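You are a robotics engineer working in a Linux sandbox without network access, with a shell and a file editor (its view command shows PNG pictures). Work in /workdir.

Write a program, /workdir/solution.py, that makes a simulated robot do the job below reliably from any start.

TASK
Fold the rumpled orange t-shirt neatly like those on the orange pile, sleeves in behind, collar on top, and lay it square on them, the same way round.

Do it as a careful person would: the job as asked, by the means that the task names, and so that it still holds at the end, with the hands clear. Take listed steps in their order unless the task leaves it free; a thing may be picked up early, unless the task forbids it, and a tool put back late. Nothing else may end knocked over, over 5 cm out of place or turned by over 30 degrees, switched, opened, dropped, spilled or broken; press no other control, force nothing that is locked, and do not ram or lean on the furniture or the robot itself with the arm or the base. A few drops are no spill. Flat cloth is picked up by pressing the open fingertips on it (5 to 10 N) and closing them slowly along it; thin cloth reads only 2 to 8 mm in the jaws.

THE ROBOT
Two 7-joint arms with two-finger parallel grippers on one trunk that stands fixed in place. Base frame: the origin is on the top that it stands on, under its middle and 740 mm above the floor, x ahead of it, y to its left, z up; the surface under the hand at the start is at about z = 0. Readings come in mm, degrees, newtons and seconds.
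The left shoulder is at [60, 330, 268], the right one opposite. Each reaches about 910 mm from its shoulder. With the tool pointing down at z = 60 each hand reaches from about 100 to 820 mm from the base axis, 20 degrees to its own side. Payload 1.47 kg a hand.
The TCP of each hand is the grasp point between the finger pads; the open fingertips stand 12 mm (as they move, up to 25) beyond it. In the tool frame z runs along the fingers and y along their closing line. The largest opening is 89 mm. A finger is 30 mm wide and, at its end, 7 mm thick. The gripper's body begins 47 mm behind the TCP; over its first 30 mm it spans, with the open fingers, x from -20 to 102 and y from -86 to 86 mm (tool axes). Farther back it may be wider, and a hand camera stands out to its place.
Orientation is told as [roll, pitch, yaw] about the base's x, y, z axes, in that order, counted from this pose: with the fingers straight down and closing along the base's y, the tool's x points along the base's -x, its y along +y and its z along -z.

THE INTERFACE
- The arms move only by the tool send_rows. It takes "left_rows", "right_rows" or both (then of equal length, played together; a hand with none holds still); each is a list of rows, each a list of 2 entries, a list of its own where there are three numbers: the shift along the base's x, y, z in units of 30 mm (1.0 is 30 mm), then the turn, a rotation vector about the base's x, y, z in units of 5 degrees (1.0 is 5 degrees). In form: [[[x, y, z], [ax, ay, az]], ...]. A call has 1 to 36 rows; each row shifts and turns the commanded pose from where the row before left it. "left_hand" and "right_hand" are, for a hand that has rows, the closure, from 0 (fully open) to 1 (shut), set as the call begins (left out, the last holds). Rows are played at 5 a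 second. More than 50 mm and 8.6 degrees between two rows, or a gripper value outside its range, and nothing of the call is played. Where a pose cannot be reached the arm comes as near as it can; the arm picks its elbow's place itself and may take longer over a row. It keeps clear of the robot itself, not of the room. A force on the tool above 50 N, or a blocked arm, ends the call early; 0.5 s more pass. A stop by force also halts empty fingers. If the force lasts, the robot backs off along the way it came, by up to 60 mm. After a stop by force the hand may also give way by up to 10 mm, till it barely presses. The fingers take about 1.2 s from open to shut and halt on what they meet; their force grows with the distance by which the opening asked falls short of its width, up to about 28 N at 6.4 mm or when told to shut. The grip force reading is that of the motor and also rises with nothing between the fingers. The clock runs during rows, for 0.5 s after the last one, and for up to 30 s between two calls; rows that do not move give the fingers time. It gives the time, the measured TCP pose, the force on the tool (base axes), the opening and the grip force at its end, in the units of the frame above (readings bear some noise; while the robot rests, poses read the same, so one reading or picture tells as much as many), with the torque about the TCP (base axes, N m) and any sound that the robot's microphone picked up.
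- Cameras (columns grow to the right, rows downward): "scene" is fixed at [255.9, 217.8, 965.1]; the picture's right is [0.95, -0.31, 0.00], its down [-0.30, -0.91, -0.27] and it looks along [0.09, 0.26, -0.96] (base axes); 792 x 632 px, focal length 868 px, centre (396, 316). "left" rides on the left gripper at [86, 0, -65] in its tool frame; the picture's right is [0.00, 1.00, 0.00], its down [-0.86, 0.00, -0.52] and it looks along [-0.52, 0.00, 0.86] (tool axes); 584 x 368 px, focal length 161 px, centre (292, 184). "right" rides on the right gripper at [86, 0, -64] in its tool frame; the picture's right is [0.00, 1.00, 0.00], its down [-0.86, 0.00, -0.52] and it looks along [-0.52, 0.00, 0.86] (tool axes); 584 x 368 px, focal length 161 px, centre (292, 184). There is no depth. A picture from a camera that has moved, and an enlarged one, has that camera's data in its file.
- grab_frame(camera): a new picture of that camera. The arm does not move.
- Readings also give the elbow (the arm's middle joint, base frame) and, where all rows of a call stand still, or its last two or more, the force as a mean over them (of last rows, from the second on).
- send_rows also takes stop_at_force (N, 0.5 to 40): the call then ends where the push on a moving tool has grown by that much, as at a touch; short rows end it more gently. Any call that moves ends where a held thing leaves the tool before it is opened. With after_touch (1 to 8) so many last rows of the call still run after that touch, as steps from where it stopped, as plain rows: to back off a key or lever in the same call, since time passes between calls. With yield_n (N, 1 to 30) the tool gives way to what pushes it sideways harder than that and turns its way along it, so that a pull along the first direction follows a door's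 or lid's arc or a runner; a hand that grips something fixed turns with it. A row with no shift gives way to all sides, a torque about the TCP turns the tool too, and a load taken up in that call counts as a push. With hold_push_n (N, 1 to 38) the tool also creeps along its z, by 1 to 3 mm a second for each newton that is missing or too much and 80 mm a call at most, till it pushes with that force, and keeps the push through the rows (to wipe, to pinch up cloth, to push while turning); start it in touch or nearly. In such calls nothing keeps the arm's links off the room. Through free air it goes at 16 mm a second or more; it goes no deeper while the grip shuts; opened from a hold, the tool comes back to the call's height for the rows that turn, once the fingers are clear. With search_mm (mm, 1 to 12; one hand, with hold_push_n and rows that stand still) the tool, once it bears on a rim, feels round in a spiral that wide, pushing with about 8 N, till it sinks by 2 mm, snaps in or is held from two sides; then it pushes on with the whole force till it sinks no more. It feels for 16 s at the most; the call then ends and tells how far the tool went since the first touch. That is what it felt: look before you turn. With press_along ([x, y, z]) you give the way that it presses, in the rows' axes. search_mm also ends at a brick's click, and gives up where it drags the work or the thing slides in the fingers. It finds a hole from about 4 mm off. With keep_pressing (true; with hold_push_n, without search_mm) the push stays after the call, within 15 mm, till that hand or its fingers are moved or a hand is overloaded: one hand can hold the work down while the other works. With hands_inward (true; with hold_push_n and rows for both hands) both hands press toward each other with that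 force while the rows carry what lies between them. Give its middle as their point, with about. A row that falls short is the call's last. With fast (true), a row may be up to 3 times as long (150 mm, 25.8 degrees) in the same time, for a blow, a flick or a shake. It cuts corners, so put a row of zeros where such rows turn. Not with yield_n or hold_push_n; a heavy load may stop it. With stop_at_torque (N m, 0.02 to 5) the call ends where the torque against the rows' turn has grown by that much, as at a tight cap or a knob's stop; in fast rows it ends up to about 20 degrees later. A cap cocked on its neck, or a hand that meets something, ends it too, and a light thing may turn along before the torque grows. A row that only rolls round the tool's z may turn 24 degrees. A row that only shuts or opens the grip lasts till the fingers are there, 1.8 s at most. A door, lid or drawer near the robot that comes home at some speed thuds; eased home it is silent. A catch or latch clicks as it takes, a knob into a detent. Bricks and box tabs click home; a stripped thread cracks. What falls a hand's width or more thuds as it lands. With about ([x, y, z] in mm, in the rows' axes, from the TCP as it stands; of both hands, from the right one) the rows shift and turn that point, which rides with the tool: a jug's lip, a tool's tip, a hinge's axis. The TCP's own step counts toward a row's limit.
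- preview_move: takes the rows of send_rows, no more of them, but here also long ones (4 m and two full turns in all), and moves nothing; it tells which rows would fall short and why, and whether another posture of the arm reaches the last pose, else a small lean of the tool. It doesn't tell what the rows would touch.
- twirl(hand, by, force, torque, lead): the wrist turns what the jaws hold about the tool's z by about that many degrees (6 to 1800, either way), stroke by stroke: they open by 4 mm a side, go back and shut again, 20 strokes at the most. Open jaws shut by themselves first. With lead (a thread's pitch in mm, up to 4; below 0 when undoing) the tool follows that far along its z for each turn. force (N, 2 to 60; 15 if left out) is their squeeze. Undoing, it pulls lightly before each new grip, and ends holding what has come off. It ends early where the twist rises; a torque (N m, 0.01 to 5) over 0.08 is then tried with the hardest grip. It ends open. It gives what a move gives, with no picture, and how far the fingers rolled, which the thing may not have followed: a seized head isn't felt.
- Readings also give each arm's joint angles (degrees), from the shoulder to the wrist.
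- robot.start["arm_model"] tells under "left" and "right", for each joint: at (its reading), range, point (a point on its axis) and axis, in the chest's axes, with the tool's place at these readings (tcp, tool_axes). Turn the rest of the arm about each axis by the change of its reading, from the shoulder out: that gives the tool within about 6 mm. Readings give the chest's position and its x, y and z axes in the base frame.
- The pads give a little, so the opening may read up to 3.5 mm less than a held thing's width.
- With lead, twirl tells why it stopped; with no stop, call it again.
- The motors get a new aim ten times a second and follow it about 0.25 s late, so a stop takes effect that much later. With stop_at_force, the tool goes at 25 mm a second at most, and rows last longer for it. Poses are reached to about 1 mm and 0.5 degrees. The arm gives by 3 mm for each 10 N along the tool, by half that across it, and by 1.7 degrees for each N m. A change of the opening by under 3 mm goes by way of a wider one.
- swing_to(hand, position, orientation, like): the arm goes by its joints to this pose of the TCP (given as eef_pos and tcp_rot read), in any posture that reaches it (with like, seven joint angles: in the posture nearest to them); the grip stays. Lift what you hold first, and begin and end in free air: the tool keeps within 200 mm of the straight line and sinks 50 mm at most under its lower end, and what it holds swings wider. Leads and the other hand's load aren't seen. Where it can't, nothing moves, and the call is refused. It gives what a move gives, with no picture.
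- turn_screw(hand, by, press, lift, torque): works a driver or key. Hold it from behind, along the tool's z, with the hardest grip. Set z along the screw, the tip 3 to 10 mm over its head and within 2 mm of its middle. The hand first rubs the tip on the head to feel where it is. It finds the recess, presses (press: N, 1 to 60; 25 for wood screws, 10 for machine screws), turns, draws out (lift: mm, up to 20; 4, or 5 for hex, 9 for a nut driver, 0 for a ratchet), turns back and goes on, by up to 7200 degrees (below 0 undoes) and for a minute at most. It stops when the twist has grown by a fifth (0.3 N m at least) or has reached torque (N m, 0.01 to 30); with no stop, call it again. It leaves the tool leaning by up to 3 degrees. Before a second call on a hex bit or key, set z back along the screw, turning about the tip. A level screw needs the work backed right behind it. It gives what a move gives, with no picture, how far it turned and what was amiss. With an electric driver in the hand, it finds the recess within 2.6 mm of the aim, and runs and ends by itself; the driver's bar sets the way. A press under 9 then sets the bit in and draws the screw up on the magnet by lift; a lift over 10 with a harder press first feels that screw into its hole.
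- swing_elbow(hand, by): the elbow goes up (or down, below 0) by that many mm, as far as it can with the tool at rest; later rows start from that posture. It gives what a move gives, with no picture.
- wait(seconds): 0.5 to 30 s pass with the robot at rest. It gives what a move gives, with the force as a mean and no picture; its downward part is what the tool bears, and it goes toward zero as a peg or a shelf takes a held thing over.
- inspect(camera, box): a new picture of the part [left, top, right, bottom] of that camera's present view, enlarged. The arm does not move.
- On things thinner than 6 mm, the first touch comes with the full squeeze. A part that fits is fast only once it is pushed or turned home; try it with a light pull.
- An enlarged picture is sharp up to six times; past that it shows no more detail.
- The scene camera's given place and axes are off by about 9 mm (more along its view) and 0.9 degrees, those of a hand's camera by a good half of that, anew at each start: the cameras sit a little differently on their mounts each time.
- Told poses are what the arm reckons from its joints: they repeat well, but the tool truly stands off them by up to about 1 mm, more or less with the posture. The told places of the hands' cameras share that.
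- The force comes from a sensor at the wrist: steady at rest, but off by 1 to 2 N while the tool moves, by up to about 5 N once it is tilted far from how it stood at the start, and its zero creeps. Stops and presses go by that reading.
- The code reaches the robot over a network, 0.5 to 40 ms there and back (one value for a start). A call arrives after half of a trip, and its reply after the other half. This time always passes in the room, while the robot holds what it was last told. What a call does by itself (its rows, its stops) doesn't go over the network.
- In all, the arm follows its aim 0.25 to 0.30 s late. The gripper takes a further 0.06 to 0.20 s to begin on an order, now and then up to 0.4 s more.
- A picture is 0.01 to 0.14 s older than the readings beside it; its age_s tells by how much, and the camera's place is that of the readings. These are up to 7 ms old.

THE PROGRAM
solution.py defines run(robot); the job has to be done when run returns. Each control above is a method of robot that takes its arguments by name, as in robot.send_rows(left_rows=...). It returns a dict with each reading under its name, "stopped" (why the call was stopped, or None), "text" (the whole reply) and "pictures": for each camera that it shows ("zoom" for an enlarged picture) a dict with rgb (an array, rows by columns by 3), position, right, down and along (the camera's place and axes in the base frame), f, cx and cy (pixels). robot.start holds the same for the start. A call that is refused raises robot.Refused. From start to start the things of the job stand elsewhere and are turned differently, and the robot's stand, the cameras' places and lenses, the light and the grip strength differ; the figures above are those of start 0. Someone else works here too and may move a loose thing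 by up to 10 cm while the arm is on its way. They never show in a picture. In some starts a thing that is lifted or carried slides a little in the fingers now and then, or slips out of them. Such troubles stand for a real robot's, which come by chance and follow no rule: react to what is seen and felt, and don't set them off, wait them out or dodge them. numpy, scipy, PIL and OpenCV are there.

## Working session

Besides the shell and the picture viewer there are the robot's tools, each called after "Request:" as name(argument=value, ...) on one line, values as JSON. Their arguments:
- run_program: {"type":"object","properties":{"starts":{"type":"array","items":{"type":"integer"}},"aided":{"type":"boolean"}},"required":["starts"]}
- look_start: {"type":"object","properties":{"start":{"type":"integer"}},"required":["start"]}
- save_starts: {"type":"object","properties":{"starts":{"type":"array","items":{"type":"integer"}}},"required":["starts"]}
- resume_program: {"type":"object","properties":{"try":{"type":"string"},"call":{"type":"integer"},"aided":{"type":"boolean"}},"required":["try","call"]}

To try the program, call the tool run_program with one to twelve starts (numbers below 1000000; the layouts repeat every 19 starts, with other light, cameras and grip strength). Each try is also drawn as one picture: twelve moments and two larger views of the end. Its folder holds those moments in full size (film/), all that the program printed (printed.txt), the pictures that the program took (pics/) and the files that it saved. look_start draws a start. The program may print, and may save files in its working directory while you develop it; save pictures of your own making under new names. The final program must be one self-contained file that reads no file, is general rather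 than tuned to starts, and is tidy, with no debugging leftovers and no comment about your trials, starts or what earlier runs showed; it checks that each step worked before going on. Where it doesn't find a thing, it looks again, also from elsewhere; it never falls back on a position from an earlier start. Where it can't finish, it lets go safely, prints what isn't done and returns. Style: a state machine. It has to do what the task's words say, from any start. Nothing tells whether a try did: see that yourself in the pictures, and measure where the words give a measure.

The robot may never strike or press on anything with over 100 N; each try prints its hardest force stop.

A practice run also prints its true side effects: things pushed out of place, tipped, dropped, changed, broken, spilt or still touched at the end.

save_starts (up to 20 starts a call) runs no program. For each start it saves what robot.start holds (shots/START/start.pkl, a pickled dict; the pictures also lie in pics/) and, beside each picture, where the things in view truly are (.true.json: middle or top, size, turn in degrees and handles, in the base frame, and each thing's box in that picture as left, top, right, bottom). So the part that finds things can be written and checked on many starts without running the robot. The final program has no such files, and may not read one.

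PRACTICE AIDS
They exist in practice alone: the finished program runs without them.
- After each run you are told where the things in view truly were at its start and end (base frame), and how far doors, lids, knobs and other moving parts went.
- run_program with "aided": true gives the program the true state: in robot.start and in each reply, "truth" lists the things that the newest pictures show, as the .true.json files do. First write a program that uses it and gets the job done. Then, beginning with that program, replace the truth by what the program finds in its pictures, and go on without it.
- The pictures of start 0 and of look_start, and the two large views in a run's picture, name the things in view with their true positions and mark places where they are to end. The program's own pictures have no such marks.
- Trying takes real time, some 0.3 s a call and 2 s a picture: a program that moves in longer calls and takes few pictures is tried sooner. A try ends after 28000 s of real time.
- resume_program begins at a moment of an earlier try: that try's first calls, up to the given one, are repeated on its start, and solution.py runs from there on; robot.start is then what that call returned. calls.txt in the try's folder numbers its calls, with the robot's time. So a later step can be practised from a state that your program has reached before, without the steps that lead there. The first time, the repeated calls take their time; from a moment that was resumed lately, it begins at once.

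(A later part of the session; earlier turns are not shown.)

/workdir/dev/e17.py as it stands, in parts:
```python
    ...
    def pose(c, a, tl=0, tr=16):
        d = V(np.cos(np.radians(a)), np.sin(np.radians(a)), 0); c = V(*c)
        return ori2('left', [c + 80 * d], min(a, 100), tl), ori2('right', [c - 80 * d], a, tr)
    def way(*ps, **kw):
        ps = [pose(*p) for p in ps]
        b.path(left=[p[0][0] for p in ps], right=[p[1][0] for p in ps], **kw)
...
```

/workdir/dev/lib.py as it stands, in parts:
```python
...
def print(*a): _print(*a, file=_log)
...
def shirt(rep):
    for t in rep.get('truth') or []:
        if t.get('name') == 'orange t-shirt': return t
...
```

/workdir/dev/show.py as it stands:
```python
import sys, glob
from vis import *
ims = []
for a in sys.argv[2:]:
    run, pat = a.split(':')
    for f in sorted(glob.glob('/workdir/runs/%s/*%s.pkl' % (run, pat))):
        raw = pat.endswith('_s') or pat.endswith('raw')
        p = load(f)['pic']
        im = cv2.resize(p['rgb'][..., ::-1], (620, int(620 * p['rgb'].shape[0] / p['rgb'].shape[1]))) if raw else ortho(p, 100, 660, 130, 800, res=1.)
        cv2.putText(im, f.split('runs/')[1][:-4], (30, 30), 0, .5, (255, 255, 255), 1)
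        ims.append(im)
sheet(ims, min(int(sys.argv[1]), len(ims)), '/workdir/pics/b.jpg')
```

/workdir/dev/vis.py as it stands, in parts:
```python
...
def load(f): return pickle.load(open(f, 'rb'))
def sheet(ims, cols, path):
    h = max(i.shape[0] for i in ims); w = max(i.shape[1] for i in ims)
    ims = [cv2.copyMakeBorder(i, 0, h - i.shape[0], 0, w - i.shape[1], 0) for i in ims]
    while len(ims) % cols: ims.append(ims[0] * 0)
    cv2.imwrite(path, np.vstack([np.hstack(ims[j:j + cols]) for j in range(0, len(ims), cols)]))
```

View /workdir/pics/b1.jpg

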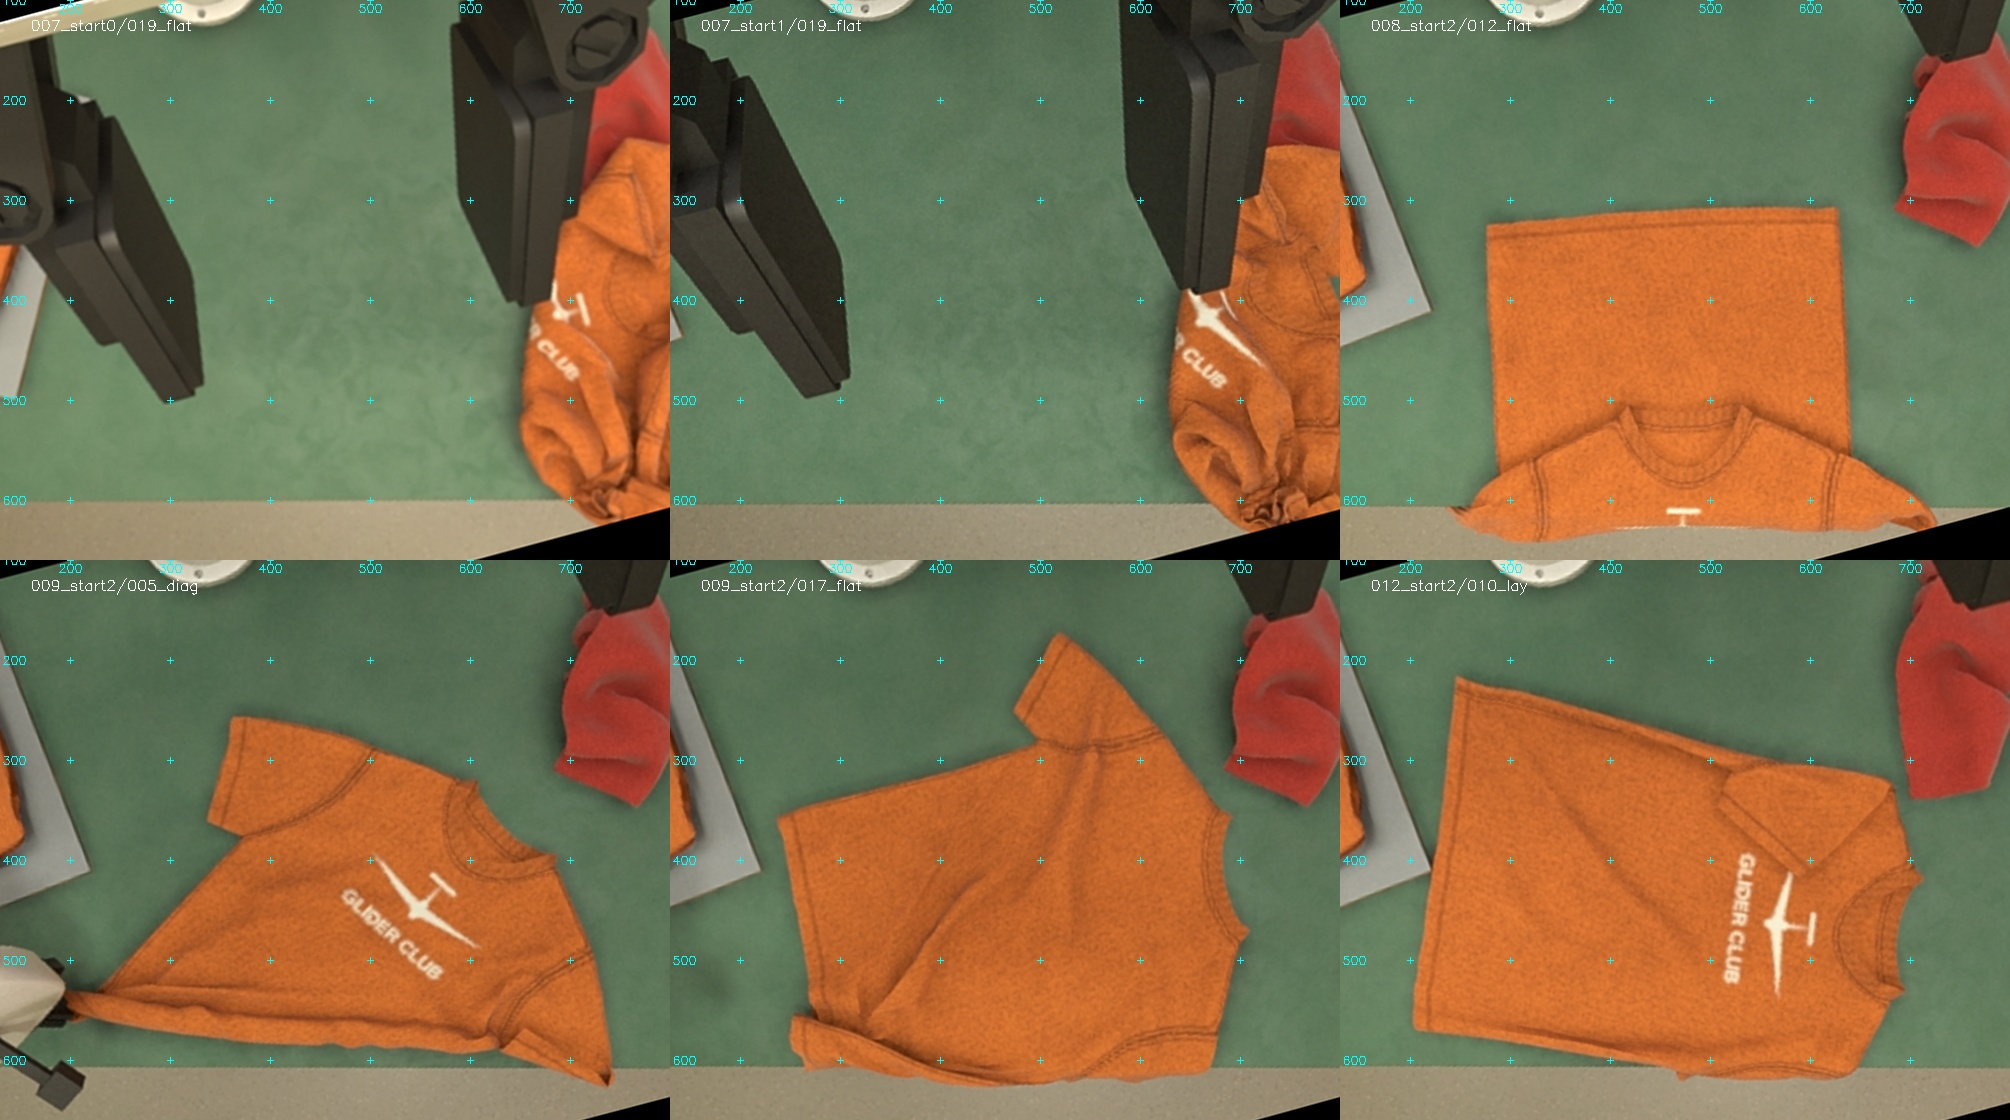

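View /workdir/pics/b.jpg

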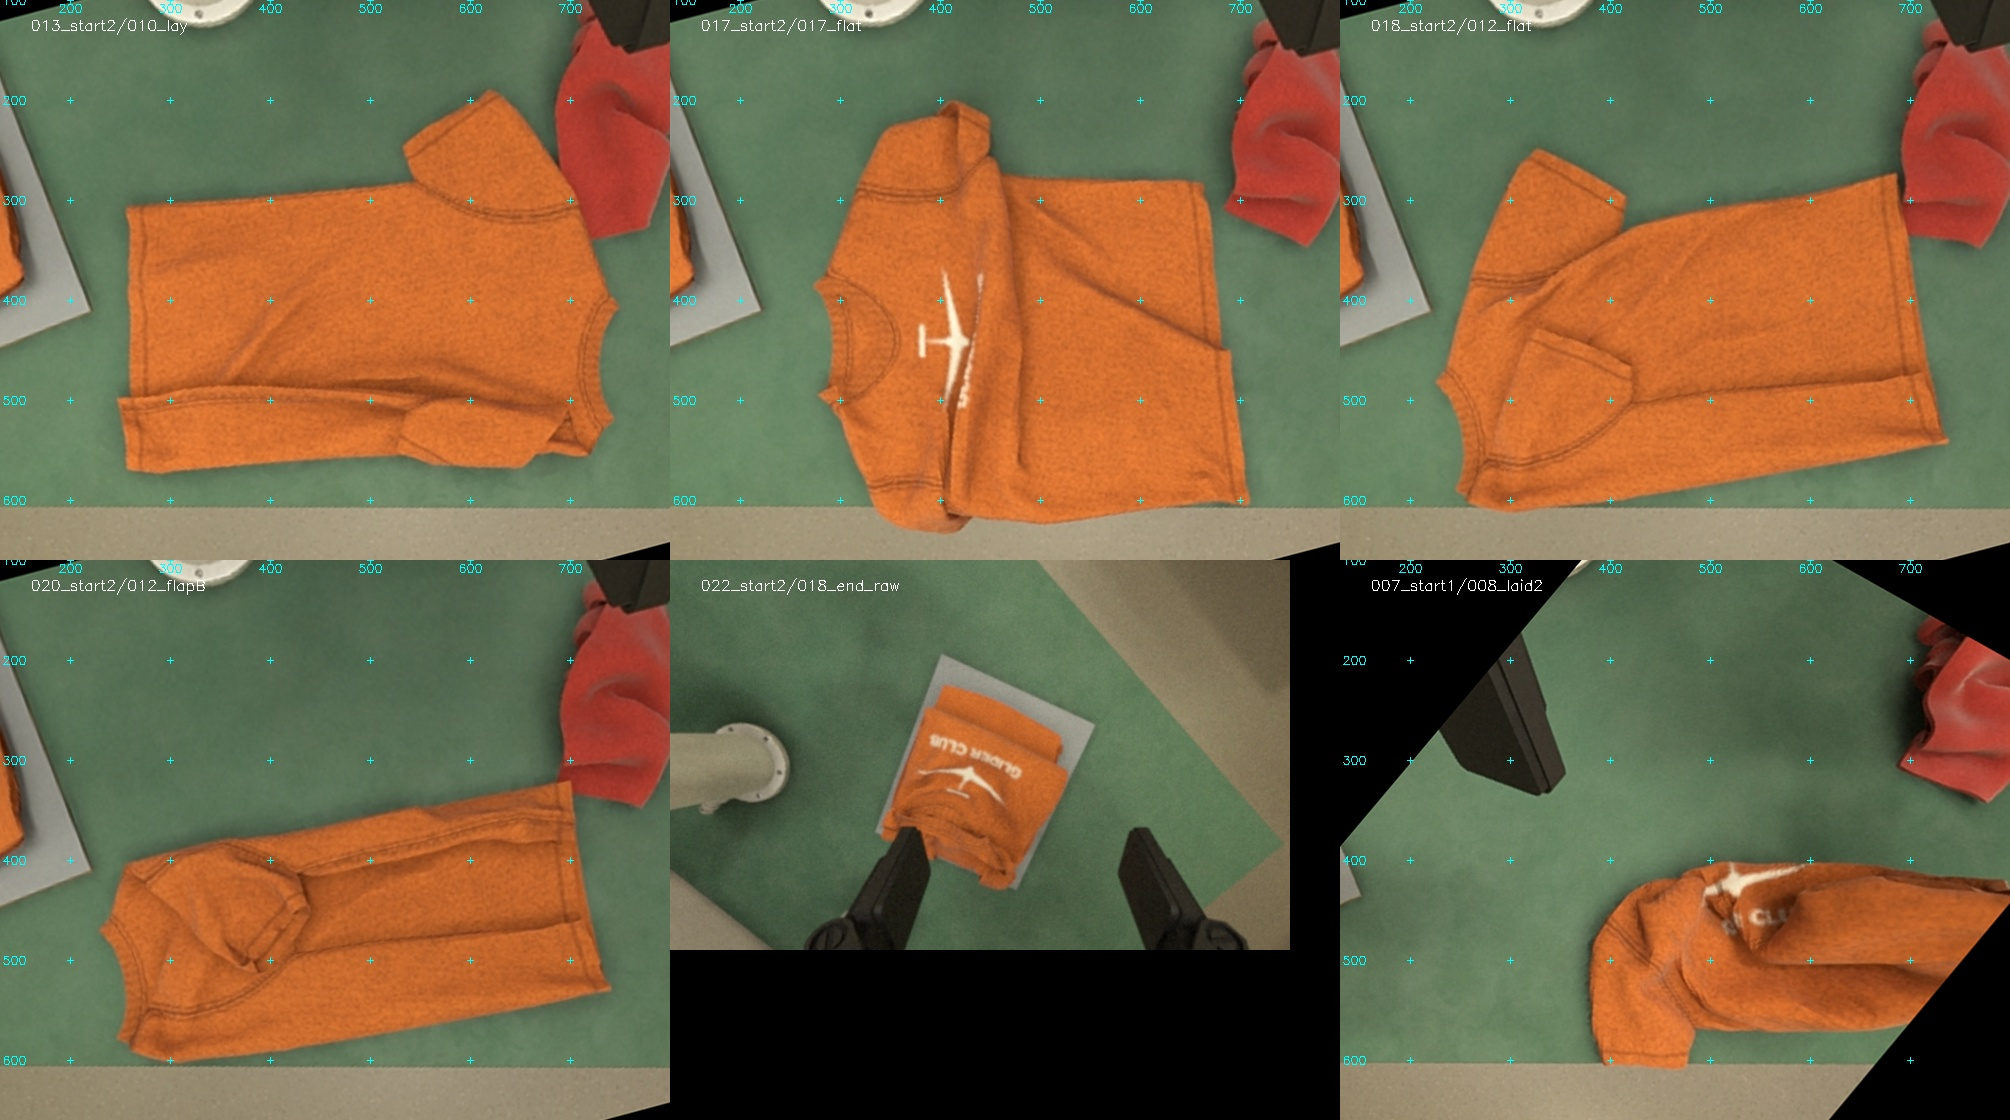

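```bash
cd /workdir/dev; python3 show.py 3 022_start2:_raw; cat ../runs/022_start2/log.txt; python3 - <<'E'
from vis import *
d=load('/workdir/runs/020_start2/012_flapB.pkl'); p=d['pic']; print({k:(v if k!='rgb' else v.shape) for k,v in p.items()}); print(d['read'].keys()); print(d['read']['text'][:1500])
E
head -30 ../runs/022_start2/calls.txt
```

```text
#1 2r 157.6s  | L [580, 291, 151] F[0.5, -0.2, 0.5] w88.8 ex183 | R [411, 251, 152] F[0.3, 0.4, 0.1] w22.1 ex201
#2 5r 159.1s over | L [577, 282, 37] F[0.5, 0.3, 0.3] w51.5 ex232 | R [425, 274, 39] F[0.6, 0.5, 0.0] w52.0 ex220
#3 15r 161.1s press | L [578, 282, 26] F[-0.9, 0.0, 5.6] w52.0 ex237 | R [429, 276, 28] F[-0.6, 0.4, 5.2] w52.4 ex222
#4 33r 163.7s shut | L [579, 282, 29] F[-0.9, 0.3, 6.5] w5.3 ex236 | R [430, 276, 30] F[0.6, 1.9, 6.2] w4.4 ex223
     truth [[381, 686, 12], [472, 697, 6], [428, 308, 6], [504, 365, 19]] neck [512, 264, 2] 0.51
#5 64r 168.8s lift | L [544, 313, 421] F[-2.6, 0.1, 0.3] w3.9 ex103 | R [380, 283, 411] F[3.6, 1.6, -0.4] w4.4 ex139
     ! right hand out of reach, approached as far as the arm can: row 15 (row 15: the arm is stretched; short by 10.0 mm and 0.0 degrees)
     truth [[408, 393, 12], [494, 402, 4], [415, 294, 317], [467, 325, 314]] neck [477, 292, 385] 0.14
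#8 94r 173.5s carry | L [175, 70, 535] F[0.4, 0.3, 0.2] w3.9 ex32 | R [234, -70, 535] F[0.9, -0.4, 0.6] w4.4 ex3
     truth [[171, -68, 82], [113, 1, 86], [209, -45, 425], [190, 5, 430]] neck [209, 12, 499] 0.1
#11 127r 177.3s lay | L [388, 167, 283] F[0.4, -0.3, 0.4] w3.9 ex51 | R [447, 25, 285] F[0.6, 0.4, 0.6] w4.4 ex123
     truth [[192, -76, 26], [157, 37, 18], [421, 47, 172], [393, 90, 178]] neck [420, 106, 247] 0.32
#14 160r 180.9s over | L [220, 97, 102] F[1.2, -0.3, 1.1] w3.9 ex57 | R [279, -46, 103] F[1.2, 0.6, 1.6] w4.4 ex57
#15 167r 182.1s  | L [220, 97, 102] F[0.1, 0.1, 1.1] w26.9 ex57 | R [279, -46, 102] F[0.7, 0.2, 0.9] w26.5 ex57
#16 175r 183.5s  | L [196, 86, 184] F[0.3, 0.4, 0.4] w26.9 ex41 | R [256, -56, 186] F[0.6, -0.2, 0.5] w26.5 ex3
#17 181r 185.8s  | L [401, 301, 300] F[0.3, 0.0, 0.4] w26.9 ex65 | R [371, 10, 330] F[0.7, 0.5, 0.6] w88.3 ex2
     truth [[191, -76, 21], [156, 38, 17], [341, 17, 69], [319, 52, 61]] neck [253, 35, 80] 0.27
{'position': array([494.2, 513.9, 682.9]), 'right': array([ 0.2584, -0.9661,  0.0023]), 'down': array([-0.9534, -0.2546,  0.1619]), 'along': array([-0.1558, -0.0441, -0.9868]), 'f': 380.8, 'cx': 295.5, 'cy': 193.4, 'age_s': 0.032, 'rgb': (368, 584, 3)}
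dict_keys(['stopped', 'text', 'clock', 'left_eef_pos', 'left_tcp_rot', 'left_contact_force', 'left_torque', 'left_gripper_width', 'left_finger_force', 'left_joint angles', 'left_elbow', 'right_eef_pos', 'right_tcp_rot', 'right_contact_force', 'right_torque', 'right_gripper_width', 'right_finger_force', 'right_joint angles', 'right_elbow', 'chest position', 'chest axes', '2.36 times; it has an f, cx and cy of its own', 'truth', 'arm_model', "left joints allow a turn about the tool's z of", "right joints allow a turn about the tool's z of", 'left_mean force', 'right_mean force'])
clock: 153.6
left_eef_pos: [440.2, 500.2, 589.8]
left_tcp_rot: [0.1, 21.9, -165.0]
left_contact_force: [0.3, 0.1, 0.7]
left_torque: [0.0, 0.07, -0.02]
left_gripper_width: 88.8
left_finger_force: 0.0
left_joint angles: [1.4, -14.0, -20.4, 75.6, -3.2, 95.7, -5.3]
left_elbow: [36.9, 349.0, 563.9]
right_eef_pos: [379.5, 29.1, 249.2]
right_tcp_rot: [0.2, 0.4, -131.6]
right_contact_force: [0.5, 0.1, 0.1]
right_torque: [-0.01, 0.06, 0.0]
right_gripper_width: 22.1
right_finger_force: 0.0
right_joint angles: [13.9, 1.3, 34.8, 112.3, -1.0, 66.3, 0.7]
right_elbow: [101.0, -289.2, 560.0]
left joints allow a turn about the tool's z of: [180.0, -180.0]
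right joints allow a turn about the tool's z of: [170.0, -170.0]
chest position: [-0.1, -0.1, 268.0]
chest axes: [[1.0, 0.0, 0.0], [0.0, 1.0, 0.0], [0.0, 0.0, 1.0]]
1 4.6 s send_rows
2 6.3 s send_rows
3 7.6 s send_rows
4 13.2 s send_rows
5 16.4 s send_rows
6 19.6 s send_rows
7 21.6 s send_rows
8 24.1 s send_rows
9 24.2 s inspect
10 26.9 s send_rows
11 28.6 s send_rows
12 30.5 s send_rows
13 36.1 s send_rows
14 40.6 s send_rows
15 40.7 s grab_frame
16 40.7 s inspect
17 45.4 s send_rows
18 45.5 s inspect
19 47.4 s send_rows
20 49.1 s send_rows
21 50.9 s send_rows
22 52.9 s send_rows
23 56.7 s send_rows
24 60.0 s send_rows
25 64.0 s send_rows
26 65.3 s send_rows
27 67.5 s send_rows
28 70.2 s send_rows
29 70.2 s inspect
30 71.6 s send_rows
```

View /workdir/pics/b.jpg

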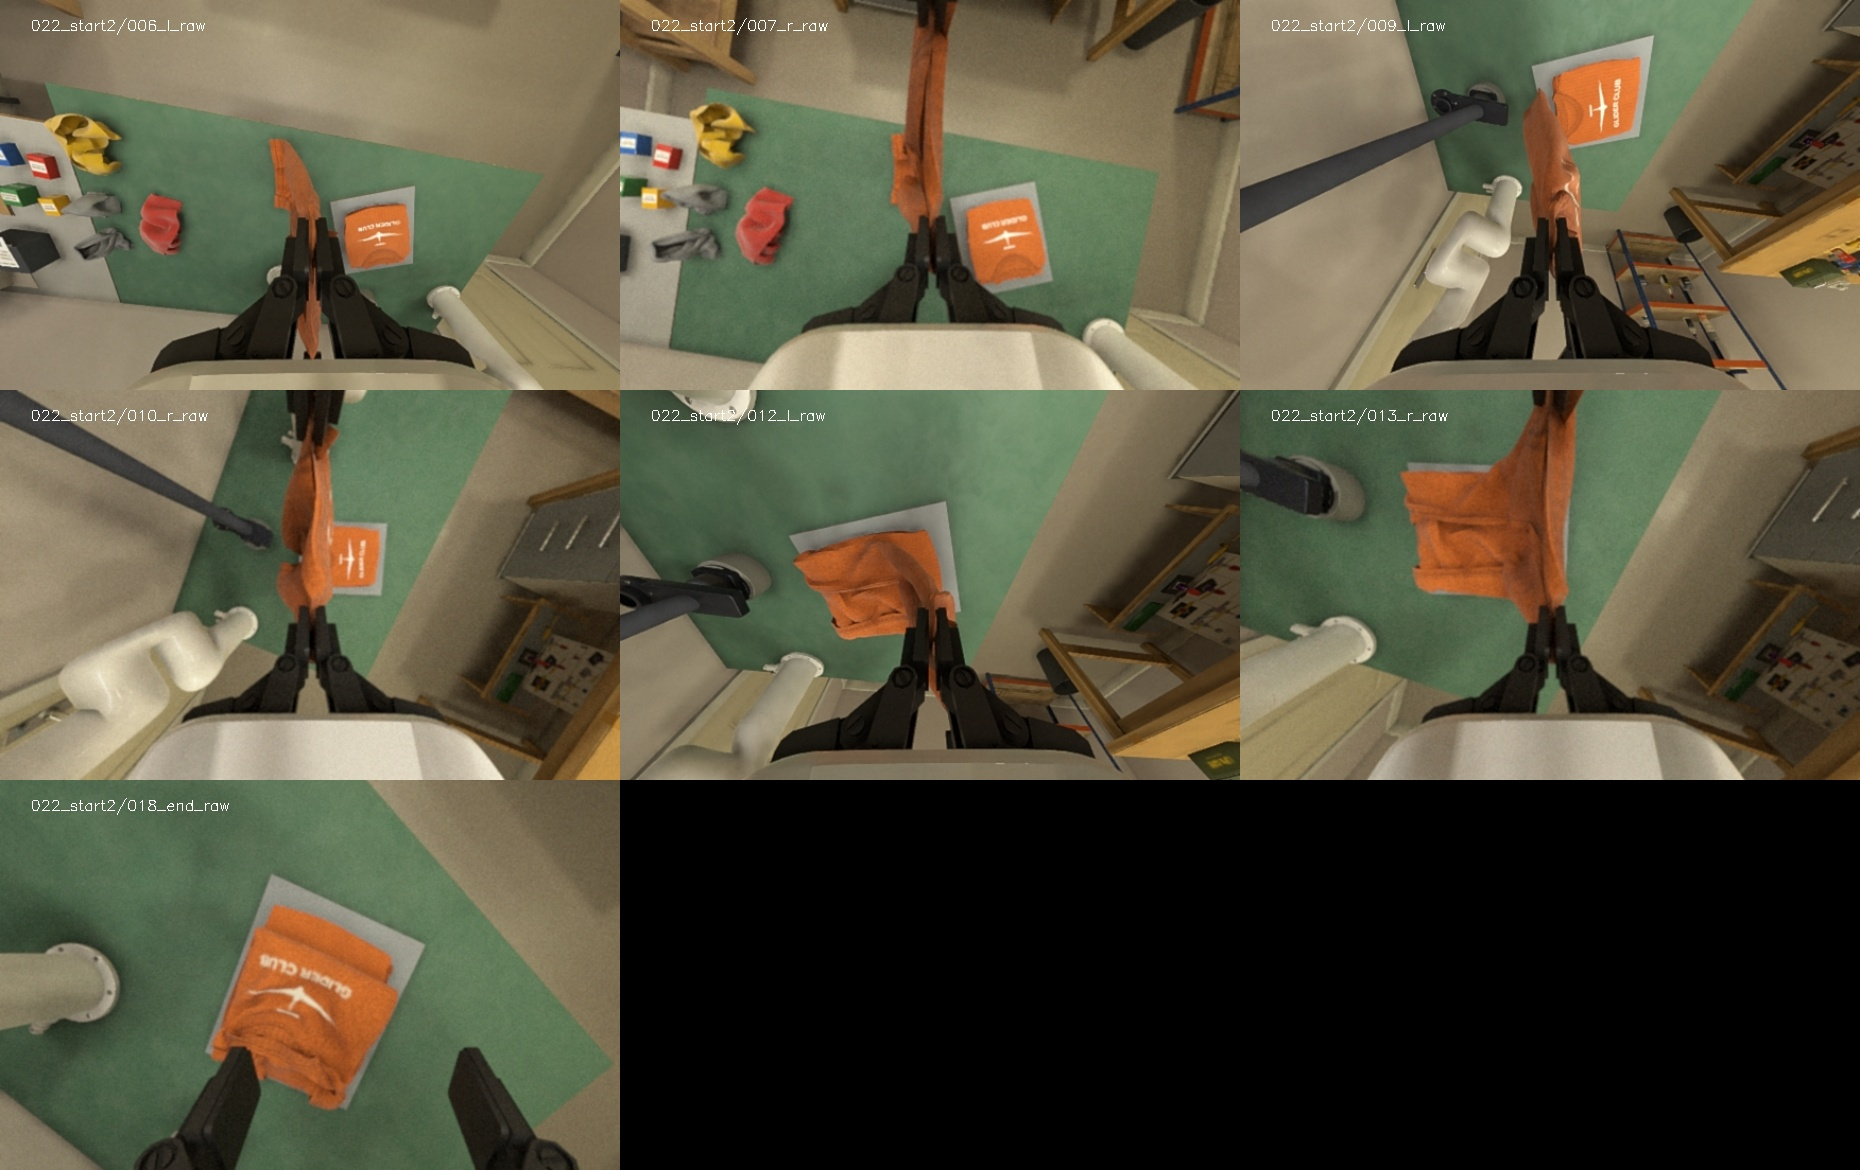

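```bash
mkdir -p /workdir/src && cd /workdir/src && cat > a_vision.py <<'E'
"""Fold a rumpled t-shirt like those on the pile and lay it square on them.

The shirt is shaken out and laid flat with its collar to the robot's right, both
sides are folded onto its back, and the strip is folded in half as it is laid on
the pile. Every step starts from a fresh look; what went wrong is spread again.
Lengths are in mm and angles in degrees, in the base frame.
"""
import math
from collections import namedtuple

import cv2
import numpy as np
from scipy.optimize import least_squares, minimize
from scipy.spatial.transform import Rotation

HANDS = ('left', 'right')
UP = np.array([0., 0., 1.])


# ---------------------------------------------------------------- geometry

def vec(*values):
    return np.array(values, float)


def unit(angle):
    return vec(math.cos(math.radians(angle)), math.sin(math.radians(angle)))


def bearing(v):
    return math.degrees(math.atan2(v[1], v[0]))


def wrap(angle, about=0., period=360.):
    return (angle - about + period / 2) % period - period / 2 + about


def turning(angle):
    return np.column_stack([unit(angle), unit(angle + 90)])


def at(xy, z):
    return vec(xy[0], xy[1], z)


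def dist(a, b):
    return float(np.linalg.norm(np.subtract(a, b)))


def densify(corners, spacing):
    """Evenly spaced points round a closed polygon."""
    sides = zip(corners, np.roll(corners, -1, axis=0))
    return np.vstack([np.linspace(a, b, max(1, round(dist(a, b) / spacing)), endpoint=False)
                      for a, b in sides])


def rectangle(centre, angle, length, width):
    corners = vec((1, 1), (-1, 1), (-1, -1), (1, -1)) * (length / 2, width / 2)
    return centre + corners @ turning(angle).T


# ------------------------------------------------------ maps of the table top

MAP_ORIGIN = vec(0, -400)
MAP_SHAPE = (1320, 720)      # one pixel to the mm; rows run along y


def disc(diameter):
    return cv2.getStructuringElement(cv2.MORPH_ELLIPSE, (diameter, diameter))


def morph(mask, operation, diameter):
    return cv2.morphologyEx(mask.astype(np.uint8), operation, disc(diameter)) > 0


def draw(polygons, cell=1):
    mask = np.zeros((MAP_SHAPE[0] // cell, MAP_SHAPE[1] // cell), np.uint8)
    for polygon in polygons:
        if len(polygon) > 2:
            pixels = (polygon - MAP_ORIGIN - (cell - 1) / 2) / cell
            cv2.fillPoly(mask, [np.round(pixels * 16).astype(np.int32)], 1, shift=4)
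    return mask.view(bool)


def sample(grid, points):
    pixels = np.round(points - MAP_ORIGIN).astype(int)
    return grid[np.clip(pixels[..., 1], 0, MAP_SHAPE[0] - 1), np.clip(pixels[..., 0], 0, MAP_SHAPE[1] - 1)]


def points_of(mask):
    return np.argwhere(mask)[:, ::-1] + MAP_ORIGIN


def outlines(mask, least_area):
    """Outer outlines of the mask's blobs, the largest first."""
    found = cv2.findContours(mask.astype(np.uint8), cv2.RETR_EXTERNAL, cv2.CHAIN_APPROX_NONE)[0]
    found = sorted((c for c in found if cv2.contourArea(c) >= least_area), key=cv2.contourArea, reverse=True)
    return [c[:, 0] + MAP_ORIGIN for c in found]


def depth_in(mask):
    """Distance to the mask's edge: positive inside, negative outside."""
    inner, outer = (cv2.distanceTransform(m.astype(np.uint8), cv2.DIST_L2, 5) for m in (mask, ~mask))
    return np.where(mask, inner - .5, .5 - outer)


class Camera:
    """A picture and where it was taken; mount corrects the told place and axes."""

    def __init__(self, picture, mount=np.zeros(6)):
        axes = np.column_stack([picture['right'], picture['down'], picture['along']])
        self.picture = picture
        self.position = picture['position'] + axes @ mount[:3]
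        self.axes = axes @ Rotation.from_rotvec(mount[3:], degrees=True).as_matrix()
        self.lens = vec((picture['f'], 0, picture['cx'] - .5), (0, picture['f'], picture['cy'] - .5), (0, 0, 1))

    def project(self, points):
        rays = (np.asarray(points, float) - self.position) @ self.axes @ self.lens.T
        return rays[..., :2] / np.maximum(rays[..., 2:], 1.)

    def onto(self, points, z):
        """Where the sight lines through the points meet the level z."""
        rays = np.asarray(points, float) - self.position
        return (self.position + rays * (z - self.position[2]) / rays[..., 2:])[..., :2]

    def plan(self, z):
        """The picture redrawn as a map of the level z."""
        plane = np.column_stack([(1, 0, 0), (0, 1, 0), at(MAP_ORIGIN, z) - self.position])
        return cv2.warpPerspective(self.picture['rgb'], self.lens @ self.axes.T @ plane, MAP_SHAPE[::-1],
                                   flags=cv2.INTER_LINEAR | cv2.WARP_INVERSE_MAP)


class View:
    """What a camera shows of one level, sorted by colour."""

    def __init__(self, camera, z):
        self.camera, self.z = camera, z
        r, g, b = cv2.split(cv2.GaussianBlur(camera.plan(z), (0, 0), 1).astype(np.float32))
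        hue = (g - b) / np.maximum(r - b, 1)
        self.seen = morph(r + g + b > 0, cv2.MORPH_ERODE, 9)
        self.table = (g > 1.05 * r) & (g > 1.05 * b) & (g > 35)
        self.red = morph((r > 1.5 * g) & (hue < .22) & (r > 45), cv2.MORPH_OPEN, 7)
        self.orange = morph((r - g > .22 * r) & (r - b > .45 * r) & (hue > .24) & (hue < .56) & (r > 40),
                            cv2.MORPH_OPEN, 5)
        self.cloth = draw(outlines(morph(self.orange, cv2.MORPH_CLOSE, 5), 300))
        self.ink = morph(self.cloth, cv2.MORPH_ERODE, 9) & (b > .5 * r) & (r > g) & (r > 110)


# ------------------------------------------------------------------ the pile

Pile = namedtuple('Pile', 'centre angle length width top ink')
Pile.__doc__ = 'angle points from the collar to the fold; ink is the print, in the axes of the pile.'


def print_pose(ink):
    """Middle of a print, given as points, and the bearing of its long way."""
    spread = np.cov(ink.T)
    return ink.mean(0), math.degrees(math.atan2(2 * spread[0, 1], spread[0, 0] - spread[1, 1])) / 2


def find_pile(view):
    """The most rectangular orange thing that shows a whole print."""
    best, best_fill = None, .85
    for outline in outlines(view.cloth, 25000):
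        blob = draw([outline])
        ink = points_of(view.ink & blob)
        if len(ink) < 600:
            continue
        middle, across = print_pose(ink)
        angle = across + 90
        if (middle - points_of(blob).mean(0)) @ unit(angle) < 0:
            angle += 180
        local = points_of(blob) @ turning(angle)
        low, high = np.percentile(local, [3, 97], axis=0)
        length, width = (high - low) / .94
        fill = len(local) / (length * width)
        if fill > best_fill and 170 < width < 300 and 190 < length < 330:
            centre = turning(angle) @ vec((low[0] + high[0]) / 2, middle @ unit(angle + 90))
            best = Pile(centre, wrap(angle), length, width, view.z, (ink - centre) @ turning(angle))
            best_fill = fill
    return best


def pile_shadow(pile, view, margin):
    """The part of the view's map that the pile hides."""
    corners = rectangle(pile.centre, pile.angle, pile.length + 2 * margin, pile.width + 2 * margin)
    box = [at(corner, z) for corner in corners for z in (0, pile.top)]
    return draw([cv2.convexHull(view.camera.onto(box, view.z).astype(np.float32))[:, 0]])


def match_print(pile, view, reach, turn):
    """Where the view shows the pile's print: the pile as it would then lie, and how well that fits."""
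    picture = cv2.GaussianBlur(view.ink.astype(np.float32), (0, 0), 2.5)
    half = int(np.abs(pile.ink).max()) + 30
    picture = cv2.copyMakeBorder(picture, *[half + reach] * 4, cv2.BORDER_CONSTANT)
    x, y = np.round(pile.centre - MAP_ORIGIN).astype(int)
    window = picture[y:y + 2 * (half + reach) + 1, x:x + 2 * (half + reach) + 1]
    best = (pile, 0.)
    for angle in pile.angle + np.arange(-turn, turn + 1, 1.5):
        pattern = np.zeros((2 * half + 1, 2 * half + 1), np.float32)
        columns, rows = np.round(pile.ink @ turning(angle).T + half).astype(int).T
        pattern[rows, columns] = 1
        scores = cv2.matchTemplate(window, cv2.GaussianBlur(pattern, (0, 0), 2.5), cv2.TM_CCORR_NORMED)
        _, score, _, place = cv2.minMaxLoc(scores)
        if score > best[1]:
            best = (pile._replace(centre=vec(x, y) + MAP_ORIGIN + place - reach, angle=angle), score)
    return best


def calibrate(sightings, start):
    """Camera mount and print height that agree with all sightings (picture, pixels of two marks)."""
    def errors(unknown):
        marks = np.column_stack([unknown[6:10].reshape(2, 2), [unknown[10]] * 2])
        misses = [(Camera(picture, unknown[:6]).project(marks) - pixels).ravel()
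                  * dist(picture['position'], marks[0]) / picture['f'] for picture, pixels in sightings]
        return np.concatenate([np.concatenate(misses) / .7, unknown[:3] / 3, unknown[3:6] / .35])
    solution = least_squares(errors, np.concatenate([np.zeros(6), start[:, :2].ravel(), start[0, 2:]]),
                             loss='soft_l1', f_scale=2).x
    return solution[:6], float(solution[10])


# ------------------------------------------------------------------ the shirt
# The flat shirt has its own axes: u across from the middle, v from the collar to the hem.

HALF_WIDTH, LENGTH = 177., 486.
NECK, SHOULDER_SEAM = vec(58, 0), vec(150, 38)
SLEEVE_TIP, HEM_CORNER = vec(268, 112), vec(HALF_WIDTH, LENGTH)
HALF_OUTLINE = vec((20, 19), (38, 14), (50, 7), NECK, (72, 8), SHOULDER_SEAM, SLEEVE_TIP, (215, 204),
                   (HALF_WIDTH, 194), HEM_CORNER)
OUTLINE = densify(np.vstack([HALF_OUTLINE, HALF_OUTLINE[::-1] * (-1, 1)]), 5)
MIDDLE = vec(0, 225)
CHEST = vec(0, 150)
CELL = 3


class Pose:
    """A shirt lying with one straight fold at most: x, y, angle, fold angle, fold distance, two shrinkages."""
    STEP = vec(12, 12, 5, 8, 15, .04, .04)

    def __init__(self, values):
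        self.values = np.asarray(values, float)
        self.angle, self.normal, self.fold = self.values[2], unit(self.values[3]), self.values[4]

    def beyond(self, points):
        return (points - MIDDLE) @ self.normal - self.fold

    def place(self, points):
        folded = points - MIDDLE - 2 * np.maximum(self.beyond(points), 0)[..., None] * self.normal
        return self.values[:2] + (folded * (1 - self.values[5:])) @ turning(self.angle).T

    def layers(self):
        placed, over = self.place(OUTLINE), self.beyond(OUTLINE) > 0
        return placed[~over], placed[over]

    def covered(self, point):
        """Whether another part of the shirt lies on or under this point."""
        beyond = self.beyond(point)
        other = self.layers()[0 if beyond > 0 else 1].astype(np.float32)
        return abs(beyond) > 55 and len(other) > 2 and cv2.pointPolygonTest(other, self.place(point), True) > -12


def radial_profile(points, centre):
    offsets = points - centre
    bins = (np.degrees(np.arctan2(offsets[:, 1], offsets[:, 0])) // 6).astype(int) % 60
    profile = np.zeros(60)
    np.maximum.at(profile, bins, np.hypot(*offsets.T))
    return profile


def fold_catalogue():
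    """Folded shapes with their centroids and radial profiles, to start the fit from."""
    folds = [(angle, fold) for angle in range(0, 360, 12) for fold in range(0, 260, 35)]
    entries = []
    for angle, fold in folds:
        layers = Pose((360, 260, 0, angle, fold, 0, 0)).layers()
        if len(layers[1]) > 15 or not entries or fold == 245 and angle == 0:
            centroid = np.argwhere(draw(layers, CELL)).mean(0)[::-1] * CELL + MAP_ORIGIN
            entries.append((angle, fold, vec(360, 260) - centroid, radial_profile(np.vstack(layers), centroid)))
    return entries


class Shirt:
    """The loose shirt as one view shows it."""

    def __init__(self, view, outline, hidden):
        self.outline, self.mask = outline, draw([outline])
        self.ink = points_of(view.ink & self.mask)
        self.centre = points_of(self.mask).mean(0)
        self.area = int(self.mask.sum())
        self.depth = depth_in(self.mask)
        self.hidden = morph(hidden, cv2.MORPH_DILATE, 9)
        self.pose, self.fit = None, 0.

    def recognise(self, catalogue):
        """Fit the folded pattern to the outline; fit is their overlap, from 0 to 1."""
        def coarse(mask):
            return cv2.resize(mask.astype(np.float32), None, fx=1 / CELL, fy=1 / CELL, interpolation=cv2.INTER_AREA)
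        inside = coarse(morph(self.mask, cv2.MORPH_DILATE, 3))
        outside = (1 - inside) * (1 - coarse(self.hidden))
        total = inside.sum()

        def misfit(values):
            mask = draw(Pose(values).layers(), CELL).view(np.uint8)
            count = cv2.countNonZero(mask)
            overlap = cv2.mean(inside, mask)[0] * count / (total + cv2.mean(outside, mask)[0] * count)
            return 1 - overlap + .8 * (values[5:] ** 2).sum() + 8 * (np.minimum(values[5:], 0) ** 2).sum()

        def refine(values, evaluations):
            simplex = values + np.vstack([np.zeros(7), np.diag(Pose.STEP)])
            found = minimize(misfit, values, method='Nelder-Mead',
                             options={'initial_simplex': simplex, 'maxfev': evaluations})
            return found.fun, found.x

        seen = radial_profile(self.outline, self.centre)
        turned = np.array([np.roll(seen, -k) for k in range(60)])
        guesses = []
        for angle, fold, offset, profile in catalogue:
            gaps = np.abs(turned / seen.mean() - profile / profile.mean()).mean(1)
            for k in (int(np.argmin(gaps)), int(np.argmin(gaps + (abs(wrap(np.arange(60), np.argmin(gaps), 60)
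                                                                       - np.argmin(gaps)) < 6)))):
                values = vec(*(self.centre + turning(6 * k) @ offset), 6 * k, angle, fold, .03, .03)
                guesses.append((misfit(values), values))
        for keep, evaluations in ((24, 70), (7, 200), (2, 350)):
            guesses = [refine(values, evaluations) for _, values in sorted(guesses, key=lambda g: g[0])[:keep]]
        cost, values = min(guesses, key=lambda g: g[0])
        self.pose, self.fit = Pose(values), 1 - cost

    def snap(self, points, pivot, reach=40, turn=15):
        """Shift and turn the points onto the outline: gives that move, and the mean miss that is left."""
        shifts = np.mgrid[-reach:reach + 1:2, -reach:reach + 1:2].reshape(2, -1).T
        best = (np.inf,)
        for angle in np.arange(-turn, turn + 1, 2.5):
            tried = pivot + (points - pivot) @ turning(angle).T + shifts[:, None]
            misses = np.where(sample(self.hidden, tried), 3, np.minimum(abs(sample(self.depth, tried)), 12)).mean(1)
            costs = misses + np.hypot(*shifts.T) / 60 + abs(angle) / 40
            k = int(np.argmin(costs))
            if costs[k] < best[0]:
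                best = (costs[k], angle, shifts[k], misses[k])
        _, angle, shift, miss = best
        return (lambda p: pivot + (p - pivot) @ turning(angle).T + shift), float(miss)

    def local(self, mark, radius):
        """A map from the pattern to the table that holds near the mark, and its mean miss."""
        near = OUTLINE[np.hypot(*(OUTLINE - mark).T) < radius]
        near = near[(self.pose.beyond(near) > 0) == (self.pose.beyond(mark) > 0)]
        move, miss = self.snap(self.pose.place(near), self.pose.place(mark))
        return (lambda p: move(self.pose.place(p))), miss

    def corner(self, guess, outward, reach=60):
        """The point of the outline near the guess that lies farthest in that direction."""
        gaps = np.hypot(*(self.outline - guess).T)
        near = self.outline[gaps < max(reach, gaps.min() + 15)]
        return near[np.argmax(near @ outward)]

    def within(self, point, depth):
        """The nearest place that lies that deep inside the outline."""
        inner = points_of(self.depth >= min(depth, self.depth.max()))
        return inner[np.argmin(np.hypot(*(inner - point).T))]
E
cat > ../dev/fit_test.py <<'E'
import sys, glob, time, pickle
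exec(open('/workdir/src/a_vision.py').read())
from vis import sheet
def overlay(view, shirt, name, x0=90, x1=670, y0=120, y1=820):
    im = view.camera.plan(view.z)[..., ::-1].copy()
    P = lambda p: np.round(np.asarray(p) - MAP_ORIGIN).astype(np.int32)
    if shirt is not None:
        cv2.polylines(im, [P(shirt.outline)], True, (0, 255, 255), 1)
        if shirt.pose is not None:
            for l, c in zip(shirt.pose.layers(), ((255, 255, 0), (255, 0, 255))):
                if len(l) > 2: cv2.polylines(im, [P(l)], True, c, 1)
    im[view.ink] = (255, 0, 0)
    im = im.transpose(1, 0, 2)[x0:x1, y0 + 400:y1 + 400].copy()
    cv2.putText(im, name, (5, 15), 0, .5, (255, 255, 255), 1)
    return im
if __name__ == '__main__':
    t = time.time(); cat = fold_catalogue(); print(len(cat), time.time() - t)
    ims = []
    for f in sys.argv[1:]:
        for g in sorted(glob.glob('/workdir/runs/%s.pkl' % f)):
            d = pickle.load(open(g, 'rb')); t = time.time()
            v = View(Camera(d['pic']), 3)
            pile = Pile(vec(315, 50), 23, 250, 220, 50, None)
            hid = pile_shadow(pile, v, 12) | ~v.seen; hid[:, 606:] = True
            s = Shirt(v, outlines(v.cloth & ~pile_shadow(pile, v, 12), 5000)[0], hid); t1 = time.time()
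            s.recognise(cat)
            print(g[14:], 'area', s.area, 'ink', len(s.ink), 'fit %.3f' % s.fit, np.round(s.pose.values, 2), '%.2f %.2f' % (t1 - t, time.time() - t1))
            ims.append(overlay(v, s, g[14:-4] + ' %.3f' % s.fit))
    sheet(ims, 3, '/workdir/pics/b.jpg')
E
cd ../dev; python3 fit_test.py '008_start2/*flat' '009_start2/*diag' '009_start2/*flat' '010*/*lay' '012*/*lay' '013*/*lay' '017*/*flat' '018*/*flat' '020*/*flapB'
```

```text
231 0.09930133819580078
008_start2/012_flat.pkl area 118147 ink 221 fit 0.989 [572.95 465.3   93.12 269.87  82.26   0.     0.  ] 0.11 0.95
009_start2/005_diag.pkl area 116462 ink 2827 fit 0.952 [5.1188e+02 4.8580e+02 2.2761e+02 1.2688e+02 8.3050e+01 1.0000e-02
 4.0000e-02] 0.05 0.92
009_start2/017_flat.pkl area 142958 ink 0 fit 0.958 [4.6863e+02 5.0243e+02 1.9451e+02 2.3893e+02 2.0847e+02 0.0000e+00
 9.0000e-02] 0.05 0.88
012_start2/010_lay.pkl area 153078 ink 2915 fit 0.980 [4.3363e+02 4.8210e+02 1.7146e+02 3.5442e+02 1.5569e+02 2.0000e-02
 0.0000e+00] 0.05 0.98
013_start2/010_lay.pkl area 137389 ink 0 fit 0.950 [4.5614e+02 5.2365e+02 1.8407e+02 1.7727e+02 1.1069e+02 4.0000e-02
 0.0000e+00] 0.04 0.94
017_start2/017_flat.pkl area 137391 ink 1781 fit 0.961 [ 4.4982e+02  4.8943e+02 -3.1000e-01  9.8290e+01  2.0660e+02  3.0000e-02
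  5.0000e-02] 0.05 1.00
018_start2/012_flat.pkl area 133639 ink 0 fit 0.971 [4.9068e+02 4.6240e+02 9.0000e+00 8.6000e-01 1.0245e+02 2.0000e-02
 2.0000e-02] 0.05 1.01
020_start2/012_flapB.pkl area 100433 ink 0 fit 0.951 [ 4.0905e+02  4.4495e+02  1.0310e+01  1.7996e+02  4.4160e+01  2.0000e-02
 -0.0000e+00] 0.05 0.90
```

View /workdir/pics/b.jpg

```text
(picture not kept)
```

```bash
cd /workdir/dev; cat > pile_test.py <<'E'
import pickle, json, glob, time
exec(open('/workdir/src/a_vision.py').read())
from vis import sheet
ims=[]
for k in range(19):
    st = pickle.load(open('/workdir/shots/%d/start.pkl' % k, 'rb'))
    tr = json.load(open(glob.glob('/workdir/shots/%d/pics/*right.true.json' % k)[0]))['things']
    T = [t for t in tr if t['name'].startswith('folded')]; T.sort(key=lambda t: -t['centre'][2])
    v = View(Camera(st['pictures']['right']), 50); p = find_pile(v)
    im = v.camera.plan(50)[..., ::-1].copy()
    if p is None: print(k, None)
    else:
        a = T[0]['yaw'] - 90
        e = (p.centre - T[0]['centre'][:2]) @ turning(a); lo = (vec(*T[1]['centre'][:2]) - T[0]['centre'][:2]) @ turning(a)
        t0=time.time(); q, sc = match_print(p._replace(centre=p.centre + (60, -40), angle=p.angle+6), v, 110, 15)
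        print(k, 'err', np.round(e), 'ang %.1f' % (p.angle - a), 'lower', np.round(lo), T[1]['yaw'] - T[0]['yaw'], 'size %d %d' % (p.length, p.width), 'ink', len(p.ink), 'inkmid', np.round(p.ink.mean(0) + e), T[0]['size'], T[0]['foot_top_z'], np.round(q.centre-p.centre), '%.2f %.2fs' % (sc, time.time()-t0))
        cv2.polylines(im, [np.round(rectangle(p.centre, p.angle, p.length, p.width) - MAP_ORIGIN).astype(np.int32)], True, (0, 255, 255), 1)
    cv2.polylines(im, [np.round(rectangle(vec(*T[0]['centre'][:2]), T[0]['yaw'] - 90, 244, 215) - MAP_ORIGIN).astype(np.int32)], True, (255, 255, 0), 1)
    c = np.array(T[0]['centre'][:2], int) + (0, 400)
    ims.append(im[c[1] - 190:c[1] + 190, c[0] - 190:c[0] + 190].transpose(1, 0, 2).copy())
sheet(ims[:15], 5, '/workdir/pics/b.jpg')
E
python3 pile_test.py
```

```text
0 None
1 err [ 9. -2.] ang 2.4 lower [-11.  -5.] -3.0 size 200 191 ink 2475 inkmid [31. -2.] [215.0, 244.0, 21.0] [30.0, 50.0] [-0.  0.] 1.00 0.05s
2 err [ 3. -5.] ang -1.6 lower [-11.  -6.] -3.0 size 211 189 ink 2871 inkmid [36. -5.] [215.0, 244.0, 21.0] [30.0, 50.0] [ 0. -0.] 1.00 0.05s
3 err [0. 0.] ang 4.5 lower [-10.   2.] -3.0 size 221 194 ink 2392 inkmid [35.  0.] [215.0, 244.0, 21.0] [30.0, 50.0] [ 0. -0.] 1.00 0.06s
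4 err [-8. -2.] ang -0.8 lower [-10.  -5.] -2.0 size 222 201 ink 3738 inkmid [25. -2.] [215.0, 244.0, 21.0] [30.0, 50.0] [-0.  0.] 1.00 0.06s
5 err [ 3. -6.] ang -1.5 lower [-13. -10.] -3.0 size 212 196 ink 2972 inkmid [34. -6.] [215.0, 244.0, 21.0] [30.0, 50.0] [-0.  0.] 1.00 0.05s
6 err [  3. -11.] ang 5.1 lower [-7. -9.] -3.0 size 210 194 ink 2061 inkmid [ 32. -11.] [215.0, 244.0, 21.0] [30.0, 50.0] [-0. -0.] 1.00 0.05s
7 err [18. -7.] ang 0.6 lower [-11.  -6.] -2.0 size 197 197 ink 2602 inkmid [36. -7.] [215.0, 244.0, 21.0] [30.0, 50.0] [0. 0.] 1.00 0.05s
8 err [-5. -6.] ang -0.6 lower [-11.   2.] -3.0 size 221 197 ink 2541 inkmid [28. -6.] [215.0, 244.0, 21.0] [30.0, 50.0] [-0. -0.] 1.00 0.05s
9 err [ 0. -1.] ang -3.3 lower [-7. -9.] -3.0 size 217 193 ink 2870 inkmid [33. -1.] [215.0, 244.0, 21.0] [30.0, 50.0] [ 0. -0.] 1.00 0.05s
10 err [22. -4.] ang -0.8 lower [-13.  -8.] -3.0 size 190 199 ink 2753 inkmid [39. -4.] [215.0, 244.0, 21.0] [30.0, 50.0] [-0.  0.] 1.00 0.05s
11 err [ -0. -11.] ang 1.3 lower [-10.  -2.] -2.0 size 221 195 ink 2709 inkmid [ 35. -11.] [215.0, 244.0, 21.0] [30.0, 50.0] [ 0. -0.] 1.00 0.05s
12 err [-2. -6.] ang -1.1 lower [-11.   4.] -3.0 size 221 198 ink 2709 inkmid [31. -6.] [215.0, 244.0, 21.0] [30.0, 50.0] [ 0. -0.] 1.00 0.06s
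13 err [-7. -1.] ang -0.5 lower [-13.  -9.] -2.0 size 218 194 ink 3038 inkmid [28. -1.] [215.0, 244.0, 21.0] [30.0, 50.0] [ 0. -0.] 1.00 0.05s
14 err [10. -9.] ang 0.6 lower [-12. -10.] -2.0 size 209 196 ink 2997 inkmid [38. -9.] [215.0, 244.0, 21.0] [30.0, 50.0] [ 0. -0.] 1.00 0.05s
15 err [0. 3.] ang -1.3 lower [-8. -6.] -3.0 size 221 197 ink 3264 inkmid [34.  3.] [215.0, 244.0, 21.0] [30.0, 50.0] [-0.  0.] 1.00 0.05s
16 err [-0. -6.] ang 0.6 lower [-11.  -5.] -3.0 size 224 200 ink 2621 inkmid [34. -6.] [215.0, 244.0, 21.0] [30.0, 50.0] [-0. -0.] 1.00 0.04s
17 err [ 2. -6.] ang -0.8 lower [-9. -6.] -3.0 size 220 195 ink 2874 inkmid [37. -6.] [215.0, 244.0, 21.0] [30.0, 50.0] [ 0. -0.] 1.00 0.05s
18 err [-6. -3.] ang 2.2 lower [-14. -10.] -2.0 size 218 194 ink 3299 inkmid [27. -3.] [215.0, 244.0, 21.0] [30.0, 50.0] [ 0. -0.] 1.00 0.04s
```

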